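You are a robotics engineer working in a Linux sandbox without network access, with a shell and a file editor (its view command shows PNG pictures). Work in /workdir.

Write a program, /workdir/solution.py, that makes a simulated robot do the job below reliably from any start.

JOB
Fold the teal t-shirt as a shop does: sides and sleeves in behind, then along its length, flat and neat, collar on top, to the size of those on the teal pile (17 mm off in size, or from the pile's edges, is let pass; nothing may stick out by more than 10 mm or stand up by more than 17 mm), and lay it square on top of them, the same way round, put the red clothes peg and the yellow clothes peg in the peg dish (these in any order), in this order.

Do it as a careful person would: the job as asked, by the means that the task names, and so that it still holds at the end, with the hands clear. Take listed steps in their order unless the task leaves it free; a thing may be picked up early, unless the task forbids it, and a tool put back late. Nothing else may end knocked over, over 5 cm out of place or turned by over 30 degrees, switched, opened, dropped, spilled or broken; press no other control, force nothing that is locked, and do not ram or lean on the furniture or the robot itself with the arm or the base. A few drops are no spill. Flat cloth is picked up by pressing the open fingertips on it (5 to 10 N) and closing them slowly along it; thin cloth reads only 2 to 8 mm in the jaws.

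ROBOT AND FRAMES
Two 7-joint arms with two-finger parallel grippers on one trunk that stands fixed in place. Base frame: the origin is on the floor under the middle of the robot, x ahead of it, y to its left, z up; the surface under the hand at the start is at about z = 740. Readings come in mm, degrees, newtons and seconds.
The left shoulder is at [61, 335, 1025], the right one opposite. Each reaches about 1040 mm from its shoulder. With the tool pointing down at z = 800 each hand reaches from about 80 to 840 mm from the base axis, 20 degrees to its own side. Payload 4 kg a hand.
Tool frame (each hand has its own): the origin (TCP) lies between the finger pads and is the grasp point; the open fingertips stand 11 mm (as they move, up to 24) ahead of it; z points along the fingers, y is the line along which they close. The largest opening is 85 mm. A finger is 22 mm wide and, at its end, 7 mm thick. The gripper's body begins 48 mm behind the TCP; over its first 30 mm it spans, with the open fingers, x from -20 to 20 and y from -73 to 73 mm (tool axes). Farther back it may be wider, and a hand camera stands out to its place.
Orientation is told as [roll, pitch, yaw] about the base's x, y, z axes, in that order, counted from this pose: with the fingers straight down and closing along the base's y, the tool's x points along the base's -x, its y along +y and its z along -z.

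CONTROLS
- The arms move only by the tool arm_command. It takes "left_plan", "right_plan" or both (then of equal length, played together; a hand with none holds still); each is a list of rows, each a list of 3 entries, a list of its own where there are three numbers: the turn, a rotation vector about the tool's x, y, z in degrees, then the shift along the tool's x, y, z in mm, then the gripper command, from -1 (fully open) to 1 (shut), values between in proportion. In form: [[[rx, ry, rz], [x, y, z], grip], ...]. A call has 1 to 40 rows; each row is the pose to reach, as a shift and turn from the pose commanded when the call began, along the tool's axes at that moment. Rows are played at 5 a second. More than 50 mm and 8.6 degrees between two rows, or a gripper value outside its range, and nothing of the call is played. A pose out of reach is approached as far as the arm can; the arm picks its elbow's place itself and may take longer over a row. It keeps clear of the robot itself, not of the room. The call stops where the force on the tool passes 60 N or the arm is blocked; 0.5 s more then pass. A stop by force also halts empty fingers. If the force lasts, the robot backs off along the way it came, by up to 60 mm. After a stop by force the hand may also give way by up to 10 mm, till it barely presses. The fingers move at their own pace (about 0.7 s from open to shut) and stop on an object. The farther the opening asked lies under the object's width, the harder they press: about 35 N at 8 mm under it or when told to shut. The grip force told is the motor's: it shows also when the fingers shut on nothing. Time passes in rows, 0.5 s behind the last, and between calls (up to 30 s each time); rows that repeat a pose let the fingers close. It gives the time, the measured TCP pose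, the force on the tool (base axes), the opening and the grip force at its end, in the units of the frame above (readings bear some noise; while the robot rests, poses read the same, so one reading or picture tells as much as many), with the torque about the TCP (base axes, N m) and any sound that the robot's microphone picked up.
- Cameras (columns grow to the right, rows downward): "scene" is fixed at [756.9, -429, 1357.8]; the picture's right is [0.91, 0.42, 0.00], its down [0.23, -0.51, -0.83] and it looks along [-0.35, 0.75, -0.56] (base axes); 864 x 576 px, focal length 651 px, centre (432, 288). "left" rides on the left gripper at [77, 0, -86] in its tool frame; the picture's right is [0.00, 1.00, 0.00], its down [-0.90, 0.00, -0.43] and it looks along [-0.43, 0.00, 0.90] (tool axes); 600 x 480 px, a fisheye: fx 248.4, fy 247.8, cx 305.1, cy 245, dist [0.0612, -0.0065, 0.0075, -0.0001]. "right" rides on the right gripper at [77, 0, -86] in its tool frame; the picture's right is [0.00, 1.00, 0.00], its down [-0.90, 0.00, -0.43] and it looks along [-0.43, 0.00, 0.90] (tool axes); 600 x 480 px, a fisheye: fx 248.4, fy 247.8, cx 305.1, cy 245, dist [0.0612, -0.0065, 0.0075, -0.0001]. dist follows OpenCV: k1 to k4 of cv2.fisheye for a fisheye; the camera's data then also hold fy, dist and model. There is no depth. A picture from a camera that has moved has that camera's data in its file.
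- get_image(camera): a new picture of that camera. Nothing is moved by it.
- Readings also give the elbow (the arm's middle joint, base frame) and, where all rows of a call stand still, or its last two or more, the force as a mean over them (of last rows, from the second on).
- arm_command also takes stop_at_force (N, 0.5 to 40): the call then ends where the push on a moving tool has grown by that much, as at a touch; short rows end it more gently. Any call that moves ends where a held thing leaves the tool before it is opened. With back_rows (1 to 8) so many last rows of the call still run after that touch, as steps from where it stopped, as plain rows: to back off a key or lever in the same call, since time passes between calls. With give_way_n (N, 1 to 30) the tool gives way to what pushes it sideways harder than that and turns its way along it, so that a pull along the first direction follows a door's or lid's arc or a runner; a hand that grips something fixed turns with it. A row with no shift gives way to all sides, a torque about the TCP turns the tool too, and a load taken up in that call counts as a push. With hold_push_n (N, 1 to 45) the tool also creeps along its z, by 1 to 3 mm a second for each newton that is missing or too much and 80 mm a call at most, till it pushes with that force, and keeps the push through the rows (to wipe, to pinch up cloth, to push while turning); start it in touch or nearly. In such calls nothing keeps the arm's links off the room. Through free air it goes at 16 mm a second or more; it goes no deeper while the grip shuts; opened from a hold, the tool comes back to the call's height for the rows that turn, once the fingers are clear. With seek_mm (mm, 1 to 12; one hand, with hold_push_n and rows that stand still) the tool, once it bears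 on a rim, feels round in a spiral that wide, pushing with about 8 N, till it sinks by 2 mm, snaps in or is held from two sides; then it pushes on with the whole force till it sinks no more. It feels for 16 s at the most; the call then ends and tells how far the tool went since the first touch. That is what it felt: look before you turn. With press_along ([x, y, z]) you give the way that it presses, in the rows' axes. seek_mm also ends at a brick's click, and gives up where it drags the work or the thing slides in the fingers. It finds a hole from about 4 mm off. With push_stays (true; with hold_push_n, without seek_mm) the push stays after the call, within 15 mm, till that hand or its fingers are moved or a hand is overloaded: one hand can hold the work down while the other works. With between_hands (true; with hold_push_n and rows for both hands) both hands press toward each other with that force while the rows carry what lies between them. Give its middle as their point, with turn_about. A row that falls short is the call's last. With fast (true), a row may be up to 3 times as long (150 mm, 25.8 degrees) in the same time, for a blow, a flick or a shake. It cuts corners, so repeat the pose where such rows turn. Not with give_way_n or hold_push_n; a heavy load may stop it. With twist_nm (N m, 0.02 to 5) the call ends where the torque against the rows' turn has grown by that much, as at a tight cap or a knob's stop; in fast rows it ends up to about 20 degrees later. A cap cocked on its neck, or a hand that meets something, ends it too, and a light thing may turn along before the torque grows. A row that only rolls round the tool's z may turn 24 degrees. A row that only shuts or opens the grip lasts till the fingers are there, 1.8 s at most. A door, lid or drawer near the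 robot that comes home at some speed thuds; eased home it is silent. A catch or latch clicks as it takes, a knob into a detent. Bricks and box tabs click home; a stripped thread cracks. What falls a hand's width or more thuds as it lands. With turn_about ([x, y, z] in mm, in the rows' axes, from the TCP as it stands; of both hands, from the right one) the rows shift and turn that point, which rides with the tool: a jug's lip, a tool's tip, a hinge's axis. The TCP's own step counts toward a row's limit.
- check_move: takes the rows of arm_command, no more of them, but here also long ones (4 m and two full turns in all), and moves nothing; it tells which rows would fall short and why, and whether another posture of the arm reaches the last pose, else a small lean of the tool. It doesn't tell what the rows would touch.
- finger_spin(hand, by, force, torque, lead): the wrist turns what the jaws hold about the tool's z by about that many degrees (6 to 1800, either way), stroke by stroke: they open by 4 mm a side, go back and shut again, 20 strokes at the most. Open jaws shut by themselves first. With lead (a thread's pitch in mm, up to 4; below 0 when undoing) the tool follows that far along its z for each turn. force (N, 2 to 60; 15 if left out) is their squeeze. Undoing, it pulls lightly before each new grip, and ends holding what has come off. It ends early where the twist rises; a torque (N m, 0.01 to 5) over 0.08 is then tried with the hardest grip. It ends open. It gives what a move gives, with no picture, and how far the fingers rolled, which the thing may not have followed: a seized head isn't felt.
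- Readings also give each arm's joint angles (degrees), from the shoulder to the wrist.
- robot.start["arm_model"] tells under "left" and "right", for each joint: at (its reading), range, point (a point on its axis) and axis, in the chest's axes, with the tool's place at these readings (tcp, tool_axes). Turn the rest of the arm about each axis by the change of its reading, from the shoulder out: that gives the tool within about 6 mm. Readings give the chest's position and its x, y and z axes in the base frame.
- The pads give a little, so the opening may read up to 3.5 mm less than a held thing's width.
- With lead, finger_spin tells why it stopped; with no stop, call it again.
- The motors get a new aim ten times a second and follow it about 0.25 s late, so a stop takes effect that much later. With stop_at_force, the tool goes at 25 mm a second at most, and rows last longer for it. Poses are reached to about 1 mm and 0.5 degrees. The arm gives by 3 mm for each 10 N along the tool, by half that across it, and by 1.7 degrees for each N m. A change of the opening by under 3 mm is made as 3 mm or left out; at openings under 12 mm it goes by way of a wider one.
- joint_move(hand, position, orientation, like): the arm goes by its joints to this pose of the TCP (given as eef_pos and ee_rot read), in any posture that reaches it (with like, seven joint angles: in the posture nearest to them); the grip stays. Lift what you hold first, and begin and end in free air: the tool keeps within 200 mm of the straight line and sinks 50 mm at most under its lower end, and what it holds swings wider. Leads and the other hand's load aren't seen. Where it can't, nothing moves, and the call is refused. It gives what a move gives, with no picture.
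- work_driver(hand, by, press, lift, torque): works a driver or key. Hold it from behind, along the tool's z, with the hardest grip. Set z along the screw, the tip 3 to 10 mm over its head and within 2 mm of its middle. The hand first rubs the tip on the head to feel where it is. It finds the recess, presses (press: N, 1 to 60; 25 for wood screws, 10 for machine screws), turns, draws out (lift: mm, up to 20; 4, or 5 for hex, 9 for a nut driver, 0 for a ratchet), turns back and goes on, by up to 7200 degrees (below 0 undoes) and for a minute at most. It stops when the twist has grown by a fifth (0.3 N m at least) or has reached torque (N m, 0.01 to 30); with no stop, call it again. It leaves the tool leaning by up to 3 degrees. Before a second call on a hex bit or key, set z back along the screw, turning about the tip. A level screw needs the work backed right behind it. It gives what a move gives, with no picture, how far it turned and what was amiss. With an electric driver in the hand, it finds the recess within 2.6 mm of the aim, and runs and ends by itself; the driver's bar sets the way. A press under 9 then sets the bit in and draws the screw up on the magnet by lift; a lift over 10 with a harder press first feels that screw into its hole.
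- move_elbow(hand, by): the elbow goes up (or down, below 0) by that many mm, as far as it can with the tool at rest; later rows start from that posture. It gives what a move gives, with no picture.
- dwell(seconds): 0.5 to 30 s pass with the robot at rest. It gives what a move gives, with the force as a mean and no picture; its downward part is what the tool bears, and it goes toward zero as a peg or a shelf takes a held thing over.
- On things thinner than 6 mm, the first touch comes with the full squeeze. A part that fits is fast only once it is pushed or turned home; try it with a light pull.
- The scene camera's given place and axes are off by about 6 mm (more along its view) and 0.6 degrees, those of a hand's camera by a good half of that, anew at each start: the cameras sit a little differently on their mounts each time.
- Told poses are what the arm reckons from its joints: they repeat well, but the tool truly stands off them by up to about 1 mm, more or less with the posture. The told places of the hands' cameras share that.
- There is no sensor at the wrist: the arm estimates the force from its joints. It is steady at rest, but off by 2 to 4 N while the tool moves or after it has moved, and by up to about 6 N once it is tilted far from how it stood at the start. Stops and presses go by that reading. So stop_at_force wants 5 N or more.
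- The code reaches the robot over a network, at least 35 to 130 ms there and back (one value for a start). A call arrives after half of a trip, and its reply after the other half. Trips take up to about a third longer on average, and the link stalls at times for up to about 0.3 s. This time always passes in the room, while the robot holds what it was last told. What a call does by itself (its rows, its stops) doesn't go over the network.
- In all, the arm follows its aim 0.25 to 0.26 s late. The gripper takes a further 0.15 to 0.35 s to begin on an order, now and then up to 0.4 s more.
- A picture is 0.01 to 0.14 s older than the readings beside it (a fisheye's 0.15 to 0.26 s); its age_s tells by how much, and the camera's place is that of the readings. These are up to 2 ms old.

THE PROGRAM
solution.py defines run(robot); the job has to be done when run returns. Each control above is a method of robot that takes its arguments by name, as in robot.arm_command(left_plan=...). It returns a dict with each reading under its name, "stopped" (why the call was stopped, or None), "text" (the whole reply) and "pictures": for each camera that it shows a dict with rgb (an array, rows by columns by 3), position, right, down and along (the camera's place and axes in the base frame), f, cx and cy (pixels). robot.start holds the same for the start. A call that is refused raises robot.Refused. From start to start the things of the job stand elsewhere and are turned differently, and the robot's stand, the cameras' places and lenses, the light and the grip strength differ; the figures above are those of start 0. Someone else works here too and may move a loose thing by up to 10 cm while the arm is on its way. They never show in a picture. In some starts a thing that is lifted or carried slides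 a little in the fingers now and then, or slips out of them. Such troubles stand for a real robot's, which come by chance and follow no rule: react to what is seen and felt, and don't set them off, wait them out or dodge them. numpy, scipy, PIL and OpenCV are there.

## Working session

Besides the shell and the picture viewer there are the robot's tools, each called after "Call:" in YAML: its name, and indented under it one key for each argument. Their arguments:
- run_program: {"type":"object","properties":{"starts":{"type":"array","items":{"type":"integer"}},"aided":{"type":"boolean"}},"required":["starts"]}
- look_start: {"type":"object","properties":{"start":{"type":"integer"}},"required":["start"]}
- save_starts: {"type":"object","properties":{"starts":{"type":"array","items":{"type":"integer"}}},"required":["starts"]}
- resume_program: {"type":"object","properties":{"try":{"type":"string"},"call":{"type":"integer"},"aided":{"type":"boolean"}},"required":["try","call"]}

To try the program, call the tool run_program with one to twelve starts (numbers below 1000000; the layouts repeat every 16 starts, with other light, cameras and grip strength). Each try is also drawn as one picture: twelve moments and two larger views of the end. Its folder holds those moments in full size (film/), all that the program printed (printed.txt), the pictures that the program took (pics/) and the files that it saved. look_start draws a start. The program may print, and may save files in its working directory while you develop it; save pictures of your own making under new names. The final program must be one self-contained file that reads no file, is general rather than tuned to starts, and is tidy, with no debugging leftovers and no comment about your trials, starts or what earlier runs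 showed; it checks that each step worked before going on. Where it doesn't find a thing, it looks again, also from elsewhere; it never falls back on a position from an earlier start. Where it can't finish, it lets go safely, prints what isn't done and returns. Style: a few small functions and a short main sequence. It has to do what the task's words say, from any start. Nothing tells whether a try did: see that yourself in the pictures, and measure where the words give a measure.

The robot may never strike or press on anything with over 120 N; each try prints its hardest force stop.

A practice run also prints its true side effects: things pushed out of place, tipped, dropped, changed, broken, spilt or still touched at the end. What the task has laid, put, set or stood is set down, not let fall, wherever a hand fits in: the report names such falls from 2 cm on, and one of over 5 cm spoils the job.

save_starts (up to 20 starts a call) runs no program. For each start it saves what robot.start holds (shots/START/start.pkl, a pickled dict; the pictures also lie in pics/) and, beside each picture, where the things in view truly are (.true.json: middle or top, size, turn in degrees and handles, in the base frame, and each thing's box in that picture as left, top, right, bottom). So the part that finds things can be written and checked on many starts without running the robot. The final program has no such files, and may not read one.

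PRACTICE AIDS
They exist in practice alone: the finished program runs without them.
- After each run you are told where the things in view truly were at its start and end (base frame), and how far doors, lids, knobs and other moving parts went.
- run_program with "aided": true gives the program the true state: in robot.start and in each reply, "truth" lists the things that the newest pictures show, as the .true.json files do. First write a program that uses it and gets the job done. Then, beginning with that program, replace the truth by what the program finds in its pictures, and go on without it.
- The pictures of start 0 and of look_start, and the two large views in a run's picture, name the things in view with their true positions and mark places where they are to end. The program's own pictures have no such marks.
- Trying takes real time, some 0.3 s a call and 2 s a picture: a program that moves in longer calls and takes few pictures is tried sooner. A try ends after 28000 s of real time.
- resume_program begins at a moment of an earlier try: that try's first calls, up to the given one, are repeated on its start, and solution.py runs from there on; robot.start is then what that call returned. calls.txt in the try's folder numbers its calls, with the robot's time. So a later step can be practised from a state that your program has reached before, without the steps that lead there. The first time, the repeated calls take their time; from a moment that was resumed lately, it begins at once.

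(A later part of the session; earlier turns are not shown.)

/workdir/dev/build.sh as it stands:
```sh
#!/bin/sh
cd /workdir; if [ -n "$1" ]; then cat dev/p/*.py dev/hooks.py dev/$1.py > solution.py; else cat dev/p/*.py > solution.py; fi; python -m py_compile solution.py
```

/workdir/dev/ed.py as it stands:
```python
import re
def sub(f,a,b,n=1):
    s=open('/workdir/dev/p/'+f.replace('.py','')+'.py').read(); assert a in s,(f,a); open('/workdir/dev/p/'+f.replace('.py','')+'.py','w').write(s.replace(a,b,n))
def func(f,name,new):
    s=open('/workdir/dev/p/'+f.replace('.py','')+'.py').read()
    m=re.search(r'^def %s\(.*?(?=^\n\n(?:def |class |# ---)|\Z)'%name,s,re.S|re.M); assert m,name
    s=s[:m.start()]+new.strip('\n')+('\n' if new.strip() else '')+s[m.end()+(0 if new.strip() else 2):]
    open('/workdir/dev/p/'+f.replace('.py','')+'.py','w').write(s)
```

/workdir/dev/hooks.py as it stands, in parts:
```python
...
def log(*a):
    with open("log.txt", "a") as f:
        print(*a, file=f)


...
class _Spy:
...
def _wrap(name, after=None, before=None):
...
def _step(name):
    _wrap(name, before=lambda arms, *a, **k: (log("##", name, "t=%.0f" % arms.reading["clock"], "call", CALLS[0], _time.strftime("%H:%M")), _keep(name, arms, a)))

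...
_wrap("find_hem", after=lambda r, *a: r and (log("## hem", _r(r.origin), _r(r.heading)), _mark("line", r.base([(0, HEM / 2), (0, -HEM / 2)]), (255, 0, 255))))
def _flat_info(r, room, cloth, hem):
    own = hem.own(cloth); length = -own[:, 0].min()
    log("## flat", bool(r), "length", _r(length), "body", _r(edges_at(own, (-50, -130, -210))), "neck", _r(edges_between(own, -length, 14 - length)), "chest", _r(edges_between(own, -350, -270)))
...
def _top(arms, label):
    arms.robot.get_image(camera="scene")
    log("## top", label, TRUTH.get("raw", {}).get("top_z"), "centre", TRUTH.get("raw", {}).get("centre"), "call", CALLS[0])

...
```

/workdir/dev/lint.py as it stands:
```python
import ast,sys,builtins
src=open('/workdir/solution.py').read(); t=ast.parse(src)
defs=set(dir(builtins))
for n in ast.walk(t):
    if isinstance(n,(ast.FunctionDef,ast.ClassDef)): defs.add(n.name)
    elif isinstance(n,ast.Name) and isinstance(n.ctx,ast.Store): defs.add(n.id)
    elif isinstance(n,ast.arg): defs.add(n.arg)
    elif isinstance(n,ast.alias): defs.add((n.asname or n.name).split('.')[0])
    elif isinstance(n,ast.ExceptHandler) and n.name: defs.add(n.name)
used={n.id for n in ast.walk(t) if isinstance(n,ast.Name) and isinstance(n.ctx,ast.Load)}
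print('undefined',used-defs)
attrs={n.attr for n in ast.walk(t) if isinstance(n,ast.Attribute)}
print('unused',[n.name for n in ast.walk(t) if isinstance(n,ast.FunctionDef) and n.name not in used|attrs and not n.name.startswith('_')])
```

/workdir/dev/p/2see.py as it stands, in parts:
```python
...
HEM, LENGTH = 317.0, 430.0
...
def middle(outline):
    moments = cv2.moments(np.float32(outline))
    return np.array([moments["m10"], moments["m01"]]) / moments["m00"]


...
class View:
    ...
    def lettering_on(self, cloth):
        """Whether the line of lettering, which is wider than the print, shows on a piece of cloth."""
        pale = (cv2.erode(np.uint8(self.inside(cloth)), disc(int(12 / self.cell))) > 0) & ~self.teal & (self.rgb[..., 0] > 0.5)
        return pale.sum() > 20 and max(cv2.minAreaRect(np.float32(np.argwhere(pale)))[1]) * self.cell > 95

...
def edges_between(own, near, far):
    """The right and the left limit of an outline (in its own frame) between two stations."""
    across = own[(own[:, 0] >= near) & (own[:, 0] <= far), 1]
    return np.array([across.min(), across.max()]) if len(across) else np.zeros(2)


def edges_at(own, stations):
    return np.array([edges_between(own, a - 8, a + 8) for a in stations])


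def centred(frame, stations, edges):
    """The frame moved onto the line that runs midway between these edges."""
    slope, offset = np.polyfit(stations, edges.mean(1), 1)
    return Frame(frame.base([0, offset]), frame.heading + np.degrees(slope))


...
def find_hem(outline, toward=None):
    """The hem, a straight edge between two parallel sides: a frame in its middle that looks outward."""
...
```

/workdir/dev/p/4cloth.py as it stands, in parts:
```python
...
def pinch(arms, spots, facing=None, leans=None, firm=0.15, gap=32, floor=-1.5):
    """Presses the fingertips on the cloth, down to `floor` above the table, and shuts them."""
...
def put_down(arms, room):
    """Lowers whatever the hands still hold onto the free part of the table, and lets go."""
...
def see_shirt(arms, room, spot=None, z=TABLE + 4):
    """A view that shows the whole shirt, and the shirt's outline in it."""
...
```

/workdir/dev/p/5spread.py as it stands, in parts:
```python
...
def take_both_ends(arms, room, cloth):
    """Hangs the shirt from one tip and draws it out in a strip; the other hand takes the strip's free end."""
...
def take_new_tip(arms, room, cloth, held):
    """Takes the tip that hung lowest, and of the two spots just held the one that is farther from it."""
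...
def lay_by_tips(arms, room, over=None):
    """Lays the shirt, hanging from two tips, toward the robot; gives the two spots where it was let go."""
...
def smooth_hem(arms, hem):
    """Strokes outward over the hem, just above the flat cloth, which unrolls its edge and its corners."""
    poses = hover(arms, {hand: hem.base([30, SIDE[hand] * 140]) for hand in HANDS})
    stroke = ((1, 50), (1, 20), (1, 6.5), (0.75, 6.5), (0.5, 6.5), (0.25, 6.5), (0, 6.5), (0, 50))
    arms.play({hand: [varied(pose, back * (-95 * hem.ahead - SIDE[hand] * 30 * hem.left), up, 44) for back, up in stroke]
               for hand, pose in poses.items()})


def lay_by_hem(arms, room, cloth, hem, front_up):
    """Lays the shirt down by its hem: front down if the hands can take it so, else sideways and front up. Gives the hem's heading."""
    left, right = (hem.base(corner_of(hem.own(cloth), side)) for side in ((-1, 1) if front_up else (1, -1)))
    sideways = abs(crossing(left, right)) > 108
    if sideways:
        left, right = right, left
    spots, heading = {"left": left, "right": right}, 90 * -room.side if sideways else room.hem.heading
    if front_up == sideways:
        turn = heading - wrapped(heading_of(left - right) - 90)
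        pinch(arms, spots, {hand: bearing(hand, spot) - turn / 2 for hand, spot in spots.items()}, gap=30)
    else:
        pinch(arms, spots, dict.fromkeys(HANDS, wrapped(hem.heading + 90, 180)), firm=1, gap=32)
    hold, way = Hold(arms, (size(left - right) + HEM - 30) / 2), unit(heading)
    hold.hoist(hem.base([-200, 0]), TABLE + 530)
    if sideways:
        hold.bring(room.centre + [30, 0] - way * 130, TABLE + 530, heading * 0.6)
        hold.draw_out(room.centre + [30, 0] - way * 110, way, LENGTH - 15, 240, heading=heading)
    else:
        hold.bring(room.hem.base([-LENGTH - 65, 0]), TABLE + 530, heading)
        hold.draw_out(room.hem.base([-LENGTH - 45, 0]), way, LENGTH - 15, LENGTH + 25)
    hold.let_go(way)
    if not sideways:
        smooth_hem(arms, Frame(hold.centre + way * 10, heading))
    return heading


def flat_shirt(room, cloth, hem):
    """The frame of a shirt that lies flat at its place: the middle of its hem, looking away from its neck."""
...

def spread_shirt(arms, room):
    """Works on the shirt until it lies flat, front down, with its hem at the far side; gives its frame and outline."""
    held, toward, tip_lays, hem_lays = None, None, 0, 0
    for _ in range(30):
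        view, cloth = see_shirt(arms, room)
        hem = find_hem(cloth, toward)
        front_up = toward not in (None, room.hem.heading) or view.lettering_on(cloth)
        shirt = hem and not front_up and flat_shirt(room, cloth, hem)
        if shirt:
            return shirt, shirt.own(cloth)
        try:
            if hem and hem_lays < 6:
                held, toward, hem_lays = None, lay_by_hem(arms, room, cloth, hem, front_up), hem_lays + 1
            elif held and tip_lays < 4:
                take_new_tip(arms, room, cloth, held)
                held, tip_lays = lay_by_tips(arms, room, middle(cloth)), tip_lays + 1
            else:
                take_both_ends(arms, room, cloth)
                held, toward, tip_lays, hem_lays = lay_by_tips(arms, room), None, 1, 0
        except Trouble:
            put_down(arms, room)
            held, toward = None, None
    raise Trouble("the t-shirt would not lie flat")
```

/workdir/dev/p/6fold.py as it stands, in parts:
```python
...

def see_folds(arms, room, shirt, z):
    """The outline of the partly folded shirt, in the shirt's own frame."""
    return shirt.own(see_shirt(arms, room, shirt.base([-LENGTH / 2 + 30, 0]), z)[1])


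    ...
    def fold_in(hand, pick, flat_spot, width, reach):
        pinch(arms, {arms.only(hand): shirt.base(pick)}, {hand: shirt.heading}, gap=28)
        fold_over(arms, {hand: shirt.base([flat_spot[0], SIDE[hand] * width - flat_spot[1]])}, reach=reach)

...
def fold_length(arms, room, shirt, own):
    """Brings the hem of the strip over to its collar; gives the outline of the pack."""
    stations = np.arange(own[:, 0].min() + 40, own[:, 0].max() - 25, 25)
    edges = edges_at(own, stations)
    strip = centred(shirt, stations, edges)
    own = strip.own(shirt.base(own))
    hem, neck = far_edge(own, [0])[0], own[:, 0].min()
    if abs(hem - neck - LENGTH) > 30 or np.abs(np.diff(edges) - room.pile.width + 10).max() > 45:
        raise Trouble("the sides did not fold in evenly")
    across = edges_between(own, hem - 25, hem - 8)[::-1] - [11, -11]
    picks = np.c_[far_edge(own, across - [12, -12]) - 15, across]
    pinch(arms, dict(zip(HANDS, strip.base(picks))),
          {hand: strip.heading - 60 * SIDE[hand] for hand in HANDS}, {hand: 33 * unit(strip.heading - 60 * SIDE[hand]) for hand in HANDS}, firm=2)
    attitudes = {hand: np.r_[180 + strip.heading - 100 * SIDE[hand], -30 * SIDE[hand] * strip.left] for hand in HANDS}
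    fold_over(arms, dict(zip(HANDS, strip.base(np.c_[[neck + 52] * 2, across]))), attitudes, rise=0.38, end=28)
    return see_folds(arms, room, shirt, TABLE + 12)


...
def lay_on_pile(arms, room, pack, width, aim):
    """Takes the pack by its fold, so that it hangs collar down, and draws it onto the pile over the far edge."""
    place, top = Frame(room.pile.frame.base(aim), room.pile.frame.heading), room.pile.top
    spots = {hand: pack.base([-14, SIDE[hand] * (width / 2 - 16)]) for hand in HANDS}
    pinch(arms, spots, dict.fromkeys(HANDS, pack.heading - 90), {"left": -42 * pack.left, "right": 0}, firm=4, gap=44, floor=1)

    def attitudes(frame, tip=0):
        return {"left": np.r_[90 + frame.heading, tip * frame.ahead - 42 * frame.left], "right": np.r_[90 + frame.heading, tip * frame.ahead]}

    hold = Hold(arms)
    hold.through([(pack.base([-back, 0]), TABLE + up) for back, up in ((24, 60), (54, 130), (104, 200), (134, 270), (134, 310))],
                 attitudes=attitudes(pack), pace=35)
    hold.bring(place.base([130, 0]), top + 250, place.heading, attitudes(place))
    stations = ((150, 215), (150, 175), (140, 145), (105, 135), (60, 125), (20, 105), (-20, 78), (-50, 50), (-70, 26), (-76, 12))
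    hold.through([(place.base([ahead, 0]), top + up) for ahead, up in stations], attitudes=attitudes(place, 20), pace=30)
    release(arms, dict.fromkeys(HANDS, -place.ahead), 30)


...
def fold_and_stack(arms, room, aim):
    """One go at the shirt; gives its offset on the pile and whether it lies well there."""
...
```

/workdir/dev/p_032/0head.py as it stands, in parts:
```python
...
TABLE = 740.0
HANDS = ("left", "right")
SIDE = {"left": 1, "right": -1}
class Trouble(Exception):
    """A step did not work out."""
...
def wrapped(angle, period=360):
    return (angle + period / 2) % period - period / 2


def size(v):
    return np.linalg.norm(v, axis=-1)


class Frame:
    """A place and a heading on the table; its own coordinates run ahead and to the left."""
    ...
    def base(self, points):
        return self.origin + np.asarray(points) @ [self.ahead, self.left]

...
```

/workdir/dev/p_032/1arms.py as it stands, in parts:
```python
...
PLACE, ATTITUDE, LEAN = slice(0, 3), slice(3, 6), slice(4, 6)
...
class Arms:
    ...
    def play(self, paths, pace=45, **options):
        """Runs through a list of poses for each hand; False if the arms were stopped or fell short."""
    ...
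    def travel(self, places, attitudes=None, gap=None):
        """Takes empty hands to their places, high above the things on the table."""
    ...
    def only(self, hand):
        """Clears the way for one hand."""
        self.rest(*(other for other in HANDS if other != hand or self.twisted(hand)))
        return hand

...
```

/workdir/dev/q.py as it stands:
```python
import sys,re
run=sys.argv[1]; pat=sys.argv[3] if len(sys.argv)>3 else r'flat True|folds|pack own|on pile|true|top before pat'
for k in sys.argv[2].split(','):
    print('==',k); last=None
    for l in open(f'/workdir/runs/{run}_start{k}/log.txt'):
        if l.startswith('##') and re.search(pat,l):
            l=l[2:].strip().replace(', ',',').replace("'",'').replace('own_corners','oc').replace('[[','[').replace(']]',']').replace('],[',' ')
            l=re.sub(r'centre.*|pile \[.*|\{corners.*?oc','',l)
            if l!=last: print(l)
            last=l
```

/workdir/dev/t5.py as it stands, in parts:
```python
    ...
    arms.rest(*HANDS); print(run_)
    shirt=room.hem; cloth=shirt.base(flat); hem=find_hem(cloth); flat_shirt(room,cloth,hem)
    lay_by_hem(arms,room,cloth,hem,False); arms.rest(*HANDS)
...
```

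```bash
cd /workdir; for k in 32 36 38; do grep -E '^## [a-z_]+ t=|^## end' runs/035_start$k/log.txt | cut -c4- | tr '\n' ';'; echo; done; python dev/q.py 035 32,36,37,39,46; diff dev/p_032/6fold.py dev/p/6fold.py | head -40
```

```text
spread_shirt t=41 call 26 01:44;take_both_ends t=49 call 29 01:44;lay_by_tips t=86 call 39 01:47;take_new_tip t=110 call 47 01:50;lay_by_tips t=117 call 49 01:51;take_new_tip t=141 call 59 01:53;lay_by_tips t=152 call 61 01:54;lay_by_hem t=177 call 71 01:56;fold_sides t=218 call 84 01:59;fold_length t=313 call 112 02:06;lay_on_pile t=345 call 124 02:08;pat_flat t=368 call 132 02:11;put_down t=386 call 138 02:12;put_peg_in_dish t=390 call 140 02:12;pick_peg t=390 call 140 02:12;put_peg_in_dish t=414 call 157 02:12;pick_peg t=414 call 157 02:12;end 02:13;
pick_peg t=38 call 26 01:44;pick_peg t=58 call 42 01:44;spread_shirt t=78 call 58 01:44;take_both_ends t=84 call 61 01:44;lay_by_tips t=116 call 70 01:48;take_new_tip t=139 call 78 01:50;lay_by_tips t=149 call 80 01:51;take_new_tip t=172 call 88 01:53;lay_by_tips t=185 call 90 01:54;lay_by_hem t=208 call 98 01:57;lay_by_hem t=246 call 111 01:59;lay_by_hem t=282 call 121 02:02;lay_by_hem t=327 call 136 02:05;fold_sides t=364 call 149 02:07;fold_length t=443 call 177 02:12;lay_on_pile t=477 call 189 02:14;pat_flat t=500 call 197 02:16;put_down t=518 call 203 02:17;put_peg_in_dish t=522 call 205 02:17;pick_peg t=522 call 205 02:17;put_peg_in_dish t=542 call 222 02:17;pick_peg t=542 call 222 02:17;end 02:17;
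pick_peg t=40 call 26 01:44;spread_shirt t=61 call 42 01:44;take_both_ends t=67 call 45 01:44;lay_by_tips t=97 call 54 01:48;take_new_tip t=120 call 62 01:50;lay_by_tips t=129 call 64 01:51;lay_by_hem t=151 call 72 01:53;lay_by_hem t=191 call 87 01:56;lay_by_hem t=227 call 97 01:59;lay_by_hem t=271 call 112 02:04;lay_by_hem t=312 call 127 02:07;fold_sides t=354 call 140 02:10;fold_length t=441 call 168 02:15;lay_on_pile t=476 call 180 02:16;pat_flat t=501 call 188 02:19;put_down t=519 call 194 02:19;put_peg_in_dish t=522 call 196 02:19;pick_peg t=522 call 196 02:19;put_peg_in_dish t=543 call 213 02:20;pick_peg t=543 call 213 02:20;end 02:20;
== 32
flat True length 432 body [-159,159 -159,159 -159,157] neck [-71,73] chest [-197,206]
folds a [-430,4] edges [-102,104 -187,195 -144,169 -89,95 -76,93 -69,89]
true {oc: [-12,29 -16,-40 -314,-149 -320,189],neck: [-420,0]} top 778.0
folds a [-426,6] edges [-81,76 -86,85 -88,90 -84,95 -74,95 -66,91]
true {oc: [-13,28 -15,8 -358,-38 -324,19],neck: [-421,2]} top 774.0
folds a [-424,-205] edges [-93,76 -89,81 -88,87 -89,92 -89,98 -90,95]
true {oc: [-402,25 -402,-31 -354,-39 -324,19],neck: [-418,2]} top 786.0
pack own a [-213,2] edges [-93,97 -89,97 -86,93 -83,90 -81,89 -83,86] fold skew vs shirt 4.7
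true {oc: [-189,37 -194,-19 -146,-31 -112,24],neck: [-207,15]}
top before pat 836.0 
on pile True print [11,-1] turn 3.7 a [-115,125] edges [-94,86 -91,90 -87,92 -88,96 -84,90] 
true : [77,51 83,-21 64,-36 31,24],neck: [117,13]} top 833.0
== 36
flat True length 434 body [-158,158 -156,158 -154,160] neck [-69,69] chest [-195,197]
folds a [-423,11] edges [-114,102 -182,184 -150,158 -86,92 -78,94 -74,90]
true {oc: [3,30 -30,-65 -292,-147 -294,154],neck: [-421,-3]} top 774.0
folds a [-423,7] edges [-76,64 -80,74 -86,84 -86,92 -80,94 -74,90]
true {oc: [2,28 -32,-61 -316,-37 -289,20],neck: [-421,-4]} top 784.0
folds a [-419,-201] edges [-84,80 -84,82 -88,84 -88,88 -88,92 -94,92]
true {oc: [-407,25 -380,-84 -315,-38 -287,19],neck: [-420,-3]} top 786.0
pack own a [-219,3] edges [-93,96 -85,95 -83,94 -81,90 -75,92 -75,91] fold skew vs shirt 3.5
true {oc: [-202,38 -181,-73 -114,-31 -82,24],neck: [-216,11]}
top before pat 837.0 
on pile False print [15,6] turn -0.7 a [-109,131] edges [-85,94 -85,92 -87,100 -93,103 -86,100] 
true : [88,69 64,-92 61,-42 29,30],neck: [121,1]} top 836.0
== 37
flat True length 437 body [-159,159 -159,158 -160,160] neck [-70,70] chest [-196,208]
folds a [-426,7] edges [-104,96 -181,175 -153,169 -92,96 -76,90 -75,81]
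true {oc: [-10,27 -36,-71 -274,-159 -288,163],neck: [-415,0]} top 771.0
folds a [-423,5] edges [-87,57 -85,70 -79,81 -80,90 -78,89 -76,81]
true {oc: [-10,27 -37,-71 -322,-21 -290,-5],neck: [-417,-4]} top 796.0
folds a [-420,-192] edges [-85,59 -96,67 -94,78 -93,87 -91,94 -88,83]
true {oc: [-387,9 -350,-70 -321,-22 -287,-4],neck: [-414,-1]} top 784.0
pack own a [-225,3] edges [-88,97 -87,96 -85,93 -82,89 -80,82 -81,78] fold skew vs shirt 5.9
true {oc: [-186,27 -157,-54 -124,-9 -88,4],neck: [-214,21]}
top before pat 839.0 
on pile False print [22,2] turn 1.2 a [-111,121] edges [-82,90 -87,91 -90,97 -94,103 -86,79] 
true : [77,98 68,-36 76,8 12,0],neck: [119,12]} top 836.0
== 39
flat True length 435 body [-157,160 -158,155 -161,154] neck [-75,58] chest [-212,194]
folds a [-426,4] edges [-107,95 -189,185 -154,183 -91,101 -81,82 -77,79]
true {oc: [-6,35 -81,-77 -274,-172 -295,154],neck: [-416,1]} top 778.0
folds a [-427,2] edges [-78,85 -76,83 -79,85 -81,85 -83,79 -79,77]
true {oc: [-8,14 -82,-74 -317,2 -315,44],neck: [-419,9]} top 790.0
folds a [-423,-201] edges [-76,85 -85,87 -80,87 -80,91 -84,93 -82,90]
true {oc: [-399,26 -365,-84 -329,-7 -313,43],neck: [-417,7]} top 801.0
pack own a [-220,3] edges [-86,90 -86,90 -80,90 -80,88 -83,91 -75,89] fold skew vs shirt 3.5
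true {oc: [-191,32 -164,-80 -124,-5 -104,44],neck: [-211,15]}
top before pat 840.0 
on pile True print [12,5] turn 2.7 a [-112,114] edges [-86,86 -85,88 -88,95 -103,98 -82,93] 
true : [79,57 40,-99 33,-8 28,41],neck: [111,12]} top 838.0
== 46
flat True length 436 body [-154,154 -156,156 -156,157] neck [-64,70] chest [-213,193]
folds a [-428,6] edges [-100,98 -180,177 -165,157 -84,102 -80,86 -75,85]
true {oc: [-8,22 -39,-62 -310,-197 -290,186],neck: [-418,4]} top 774.0
folds a [-428,4] edges [-76,106 -88,103 -89,95 -88,88 -82,84 -79,81]
true {oc: [-12,20 -14,-22 -330,13 -334,10],neck: [-419,3]} top 771.0
folds a [-422,-206] edges [-76,106 -81,109 -86,107 -86,102 -89,99 -91,99]
true {oc: [-402,43 -407,-19 -327,12 -333,8],neck: [-417,1]} top 778.0
pack own a [-213,1] edges [-96,94 -92,94 -92,96 -92,100 -88,102 -84,100] fold skew vs shirt -1.4
true {oc: [-195,35 -198,-28 -120,5 -125,1],neck: [-209,-8]}
top before pat 837.0 
on pile True print [13,1] turn 0.4 a [-108,120] edges [-93,95 -95,96 -98,101 -96,107 -97,103] 
true : [79,53 89,-71 46,-3 44,-3],neck: [112,-5]} top 838.0
17,18c17,18
<     """Folds in the corners of the hem, then the sleeves, so that a strip as wide as the pile is left."""
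<     def fold_in(hand, pick, flat_spot):
---
>     """Folds in the side seams, then the sleeves, so that a strip is left that will settle to the pile's width."""
>     def fold_in(hand, pick, flat_spot, width, reach):
20c20
<         fold_over(arms, {hand: shirt.base([flat_spot[0], SIDE[hand] * (room.pile.width + 11) - flat_spot[1]])})
---
>         fold_over(arms, {hand: shirt.base([flat_spot[0], SIDE[hand] * width - flat_spot[1]])}, reach=reach)
22,23c22,23
<     for hand in HANDS:
<         fold_in(hand, corner_of(flat, SIDE[hand]), [-15, SIDE[hand] * (HEM / 2 - 13)])
---
>     for hand, edge in zip(HANDS[::-1], edges_between(flat, -95, -85)):
>         fold_in(hand, [-90, edge - SIDE[hand] * 13], [-90, SIDE[hand] * (HEM / 2 - 13)], room.pile.width + 9, 22)
26c26
<         fold_in(hand, sleeve_tip(own, SIDE[hand]), sleeve_tip(flat, SIDE[hand]))
---
>         fold_in(hand, sleeve_tip(own, SIDE[hand]), sleeve_tip(flat, SIDE[hand]), room.pile.width + 1, 12)
29a30,34
> def far_edge(own, across):
>     """How far ahead an outline reaches at each of these places across it."""
>     return np.array([np.median(own[(np.abs(own[:, 1] - b) < 12) & (own[:, 0] > own[:, 0].max() - 45), 0]) for b in across])
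> 
> 
32,34c37,42
<     hem, neck = crowding(own[own[:, 0] > own[:, 0].max() - 60, 0])[0], own[:, 0].min()
<     right, left = edges_between(own, hem - 25, hem - 8)
<     if abs(hem - neck - LENGTH) > 30 or abs(left - right - room.pile.width) > 50:
---
>     stations = np.arange(own[:, 0].min() + 40, own[:, 0].max() - 25, 25)
>     edges = edges_at(own, stations)
>     strip = centred(shirt, stations, edges)
>     own = strip.own(shirt.base(own))
>     hem, neck = far_edge(own, [0])[0], own[:, 0].min()
>     if abs(hem - neck - LENGTH) > 30 or np.abs(np.diff(edges) - room.pile.width + 10).max() > 45:
36,42c44,49
<     across = {"left": left - 11, "right": right + 11}
<     axis = edges_between(own, neck + 40, neck + 180).mean()
```

View /workdir/pics/m.png

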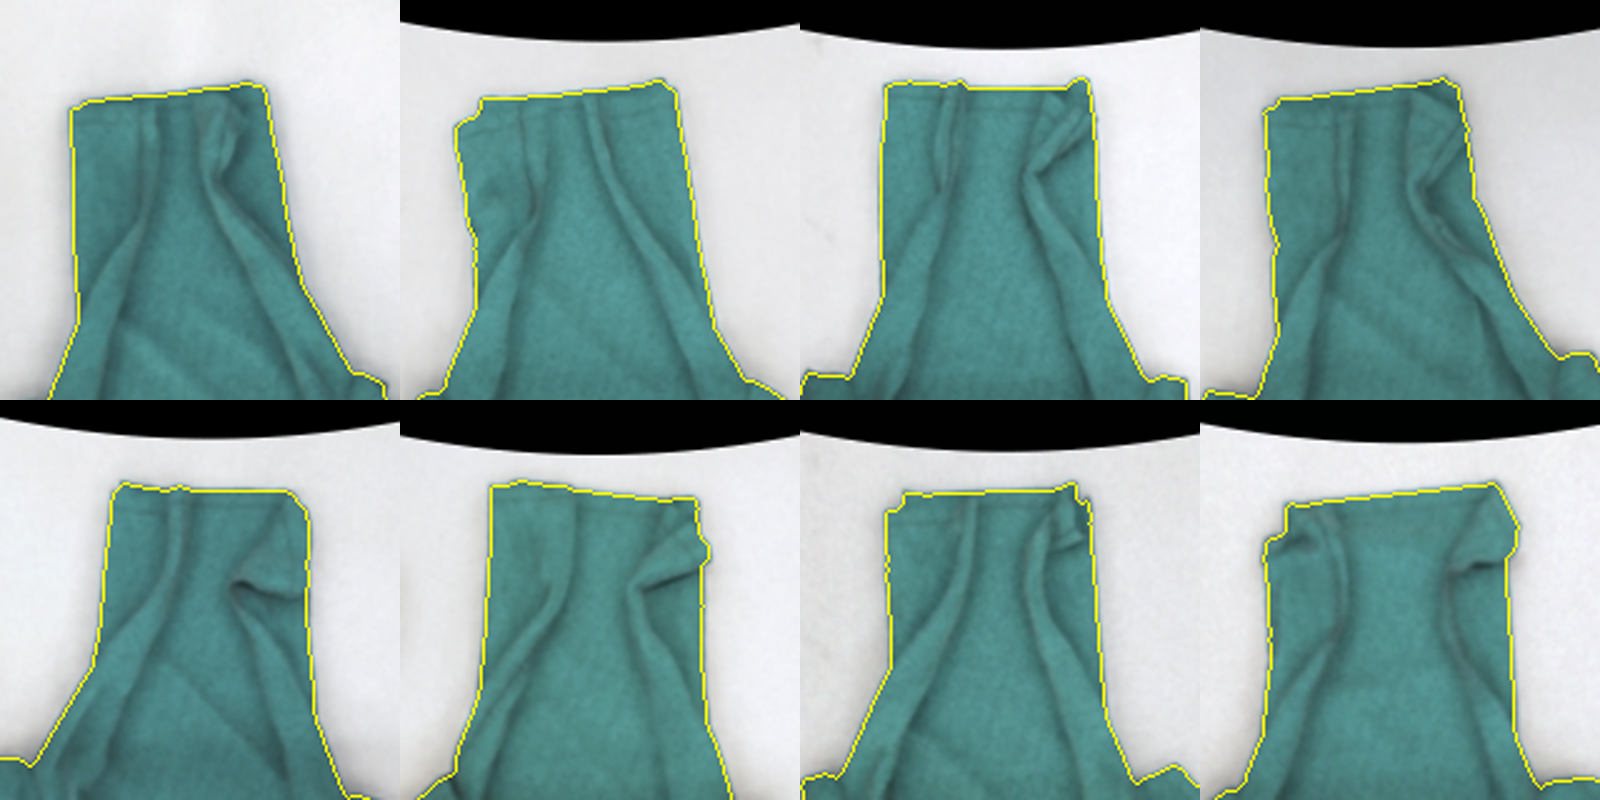

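```bash
cd /workdir; cp -r dev/p dev/p_035; cat > /tmp/e.py <<'EOF'
exec(open('dev/ed.py').read())
sub('5spread','''    stroke = ((1, 50), (1, 20), (1, 6.5), (0.75, 6.5), (0.5, 6.5), (0.25, 6.5), (0, 6.5), (0, 50))
    arms.play(''','''    stroke = ((1, 50), (1, 20), (1, 10.5), (0.75, 10.5), (0.5, 10.5), (0.25, 10.5), (0, 10.5), (0, 50))
    arms.travel({hand: np.r_[hem.base([-65, SIDE[hand] * 110]), TABLE + 110] for hand in HANDS}, {hand: poses[hand][ATTITUDE] for hand in HANDS}, 44)
    arms.play(''')
sub('5spread','''    if not sideways:
        smooth_hem(arms, Frame(hold.centre + way * 10, heading))
''','')
func('5spread','flat_shirt','''def flat_shirt(cloth, hem):
    """The frame of a shirt that lies flat: the middle of its hem, looking away from its neck."""
    own = hem.own(cloth)
    length = -own[:, 0].min()
    body, neck, chest = edges_at(own, (-50, -130, -210)), edges_between(own, -length, 14 - length), edges_between(own, -350, -270)
    if -9 < length - LENGTH < 20 and np.diff(body).min() > HEM - 18 and 112 < np.diff(neck)[0] < 190 and abs(neck.mean()) < 20 and min(chest * [-1, 1]) > HEM / 2 + 15:
        return centred(hem, [-50, -130, -210, -length, -length], np.r_[body, [neck, neck]])
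''')
func('5spread','spread_shirt','''def spread_shirt(arms, room):
    """Works on the shirt until it lies flat, front down, with its hem at the far side; gives its frame and outline."""
    held, toward, tip_lays, hem_lays, smoothed = None, None, 0, 0, False
    for _ in range(30):
        view, cloth = see_shirt(arms, room)
        hem = find_hem(cloth, toward)
        front_up = toward not in (None, room.hem.heading) or view.lettering_on(cloth)
        in_place = hem and not front_up and size(hem.origin - room.hem.origin) < 50 and abs(wrapped(hem.heading - room.hem.heading)) < 10
        shirt = in_place and flat_shirt(cloth, hem)
        if shirt:
            return shirt, shirt.own(cloth)
        smoothed = in_place and not smoothed and 9 < hem.own(cloth)[:, 0].min() + LENGTH < 45
        try:
            if smoothed:
                smooth_hem(arms, hem)
            elif hem and hem_lays < 6:
                held, toward, hem_lays = None, lay_by_hem(arms, room, cloth, hem, front_up), hem_lays + 1
            elif held and tip_lays < 4:
                take_new_tip(arms, room, cloth, held)
                held, tip_lays = lay_by_tips(arms, room, middle(cloth)), tip_lays + 1
            else:
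                take_both_ends(arms, room, cloth)
                held, toward, tip_lays, hem_lays = lay_by_tips(arms, room), None, 1, 0
        except Trouble:
            put_down(arms, room)
            held, toward = None, None
    raise Trouble("the t-shirt would not lie flat")
''')
sub('6fold','neck + 52','neck + 43')
sub('6fold','(-70, 26), (-76, 12)','(-72, 26), (-79, 12)')
sub('6fold','''    def fold_in(hand, pick, flat_spot, width, reach):
        pinch(arms, {arms.only(hand): shirt.base(pick)}, {hand: shirt.heading}, gap=28)''','''    def fold_in(hand, pick, flat_spot, width, reach, turn=0):
        pinch(arms, {arms.only(hand): shirt.base(pick)}, {hand: shirt.heading - SIDE[hand] * turn}, firm=1, gap=28)''')
sub('6fold','''edges_between(flat, -95, -85)):
        fold_in(hand, [-90, edge - SIDE[hand] * 13], [-90, SIDE[hand] * (HEM / 2 - 13)], room.pile.width + 9, 22)''','''edges_between(flat, SEAM[0] - 5, SEAM[0] + 5)):
        fold_in(hand, [SEAM[0], edge - SIDE[hand] * 13], [SEAM[0], SIDE[hand] * (HEM / 2 - 13)], room.pile.width + 9, 22, SEAM[1])''')
sub('6fold','def see_folds(','SEAM = [-50, 20]\n\n\ndef see_folds(')
EOF
python /tmp/e.py
python - <<'EOF'
s=open('/workdir/dev/hooks.py').read()
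s=s.replace('def _flat_info(r, room, cloth, hem):','def _flat_info(r, cloth, hem):')
open('/workdir/dev/hooks.py','w').write(s)
EOF
cat > dev/e24.py <<'EOF'

_real_run = run
def stack_shirt(arms, room):
    fold_and_stack(arms, room, np.zeros(2))

_wrap("pat_flat", before=lambda arms, room: _top(arms, "before pat"))
_step("smooth_hem")

def run(robot):
    n = [0]
    k = int(abs(robot.start["left_eef_pos"][0]) * 10) % 3
    SEAM[:] = [(-40, 0), (-55, 22), (-30, 15)][k]
    log("## variant", SEAM)
    def limit(*a, **k):
        n[0] += 1
        if n[0] > 11:
            raise SystemExit
    _wrap("find_hem", after=limit)
    try:
        _real_run(_Spy(robot))
    except SystemExit:
        log("## gave up")
    log("## end", _time.strftime("%H:%M"))
EOF
sh dev/build.sh e24; python dev/lint.py; cat dev/t5.py | head -30; timeout 300 python dev/t5.py 2>&1 | tail -5
```

```text
undefined set()
unused []
import sys,os,pickle,glob,numpy as np
sys.path.insert(0,'/workdir/dev'); from dry import Fake
os.chdir('/tmp')
exec(''.join(open(f).read() for f in sorted(glob.glob('/workdir/dev/p/*.py'))))
flat=pickle.load(open('/workdir/runs/028_start0/state_073_fold_sides.pkl','rb'))['args'][1]
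strip=pickle.load(open('/workdir/runs/031_start0/state_035_fold_length.pkl','rb'))['args'][1]
packo=pickle.load(open('/workdir/runs/031_start0/state_044_lay_on_pile.pkl','rb'))['args'][1]
for run_ in ['028_start9','028_start1','028_start11','028_start14','028_start4','028_start8','027_start5']:
    st=pickle.load(open(glob.glob(f'/workdir/runs/{run_}/state_*_spread_shirt.pkl')[0],'rb'))
    near,left,fr,rest,dish=st['room']
    f=Fake(); arms=Arms(f); arms.room=room=Room(near,left,Pile(Frame(fr[1],fr[2]),rest[0],rest[1],802),Dish(*dish))
    arms.rest(*HANDS); print(run_)
    shirt=room.hem; cloth=shirt.base(flat); hem=find_hem(cloth); flat_shirt(room,cloth,hem)
    lay_by_hem(arms,room,cloth,hem,False); arms.rest(*HANDS)
    outs=iter([flat,strip,packo]); see_folds=lambda *a: next(outs)
    pack,width=measure_pack(room,shirt,fold_length(arms,room,shirt,fold_sides(arms,room,shirt,flat)))
    _s=slide_pile
    def slide_pile(arms,room,goal):
        global find_pile
        find_pile=lambda *a: room.pile._replace(frame=goal); print('  slide',room.pile.frame.origin.round(),round(room.pile.frame.heading),'->',goal.origin.round(),round(goal.heading)); _s(arms,room,goal)
    home=room.pile.frame; bring_pile_near(arms,room,pack); lay_on_pile(arms,room,pack,width,np.zeros(2)); print('  lay end',{h:arms.pose[h][3:6].round().tolist() for h in HANDS}); pat_flat(arms,room); put_down(arms,room); put_pile_back(arms,room,home); slide_pile=_s
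Traceback (most recent call last):
  File "/workdir/dev/t5.py", line 13, in <module>
    shirt=room.hem; cloth=shirt.base(flat); hem=find_hem(cloth); flat_shirt(room,cloth,hem)
                                                                 ~~~~~~~~~~^^^^^^^^^^^^^^^^
TypeError: flat_shirt() takes 2 positional arguments but 3 were given
```

```bash
cd /workdir; sed -i 's/flat_shirt(room,cloth,hem)/flat_shirt(cloth,hem); smooth_hem(arms,hem); arms.rest(*HANDS)/' dev/t5.py; timeout 500 python dev/t5.py 2>&1 | tail -12
```

```text
  lay end {'left': [121.0, 33.0, -44.0], 'right': [121.0, 17.0, 10.0]}
  slide [ 450. -601.] 31 -> [ 468. -631.] 29
028_start14
  slide [ 490. -631.] -5 -> [ 453. -535.] 4
  lay end {'left': [94.0, 11.0, -40.0], 'right': [94.0, 20.0, 8.0]}
  slide [ 453. -535.] 4 -> [ 490. -631.] -5
028_start4
  lay end {'left': [77.0, -2.0, -39.0], 'right': [77.0, 19.0, 2.0]}
028_start8
  lay end {'left': [84.0, -2.0, -44.0], 'right': [84.0, 14.0, -2.0]}
027_start5
  lay end {'left': [64.0, -12.0, -41.0], 'right': [64.0, 0.0, 3.0]}
```

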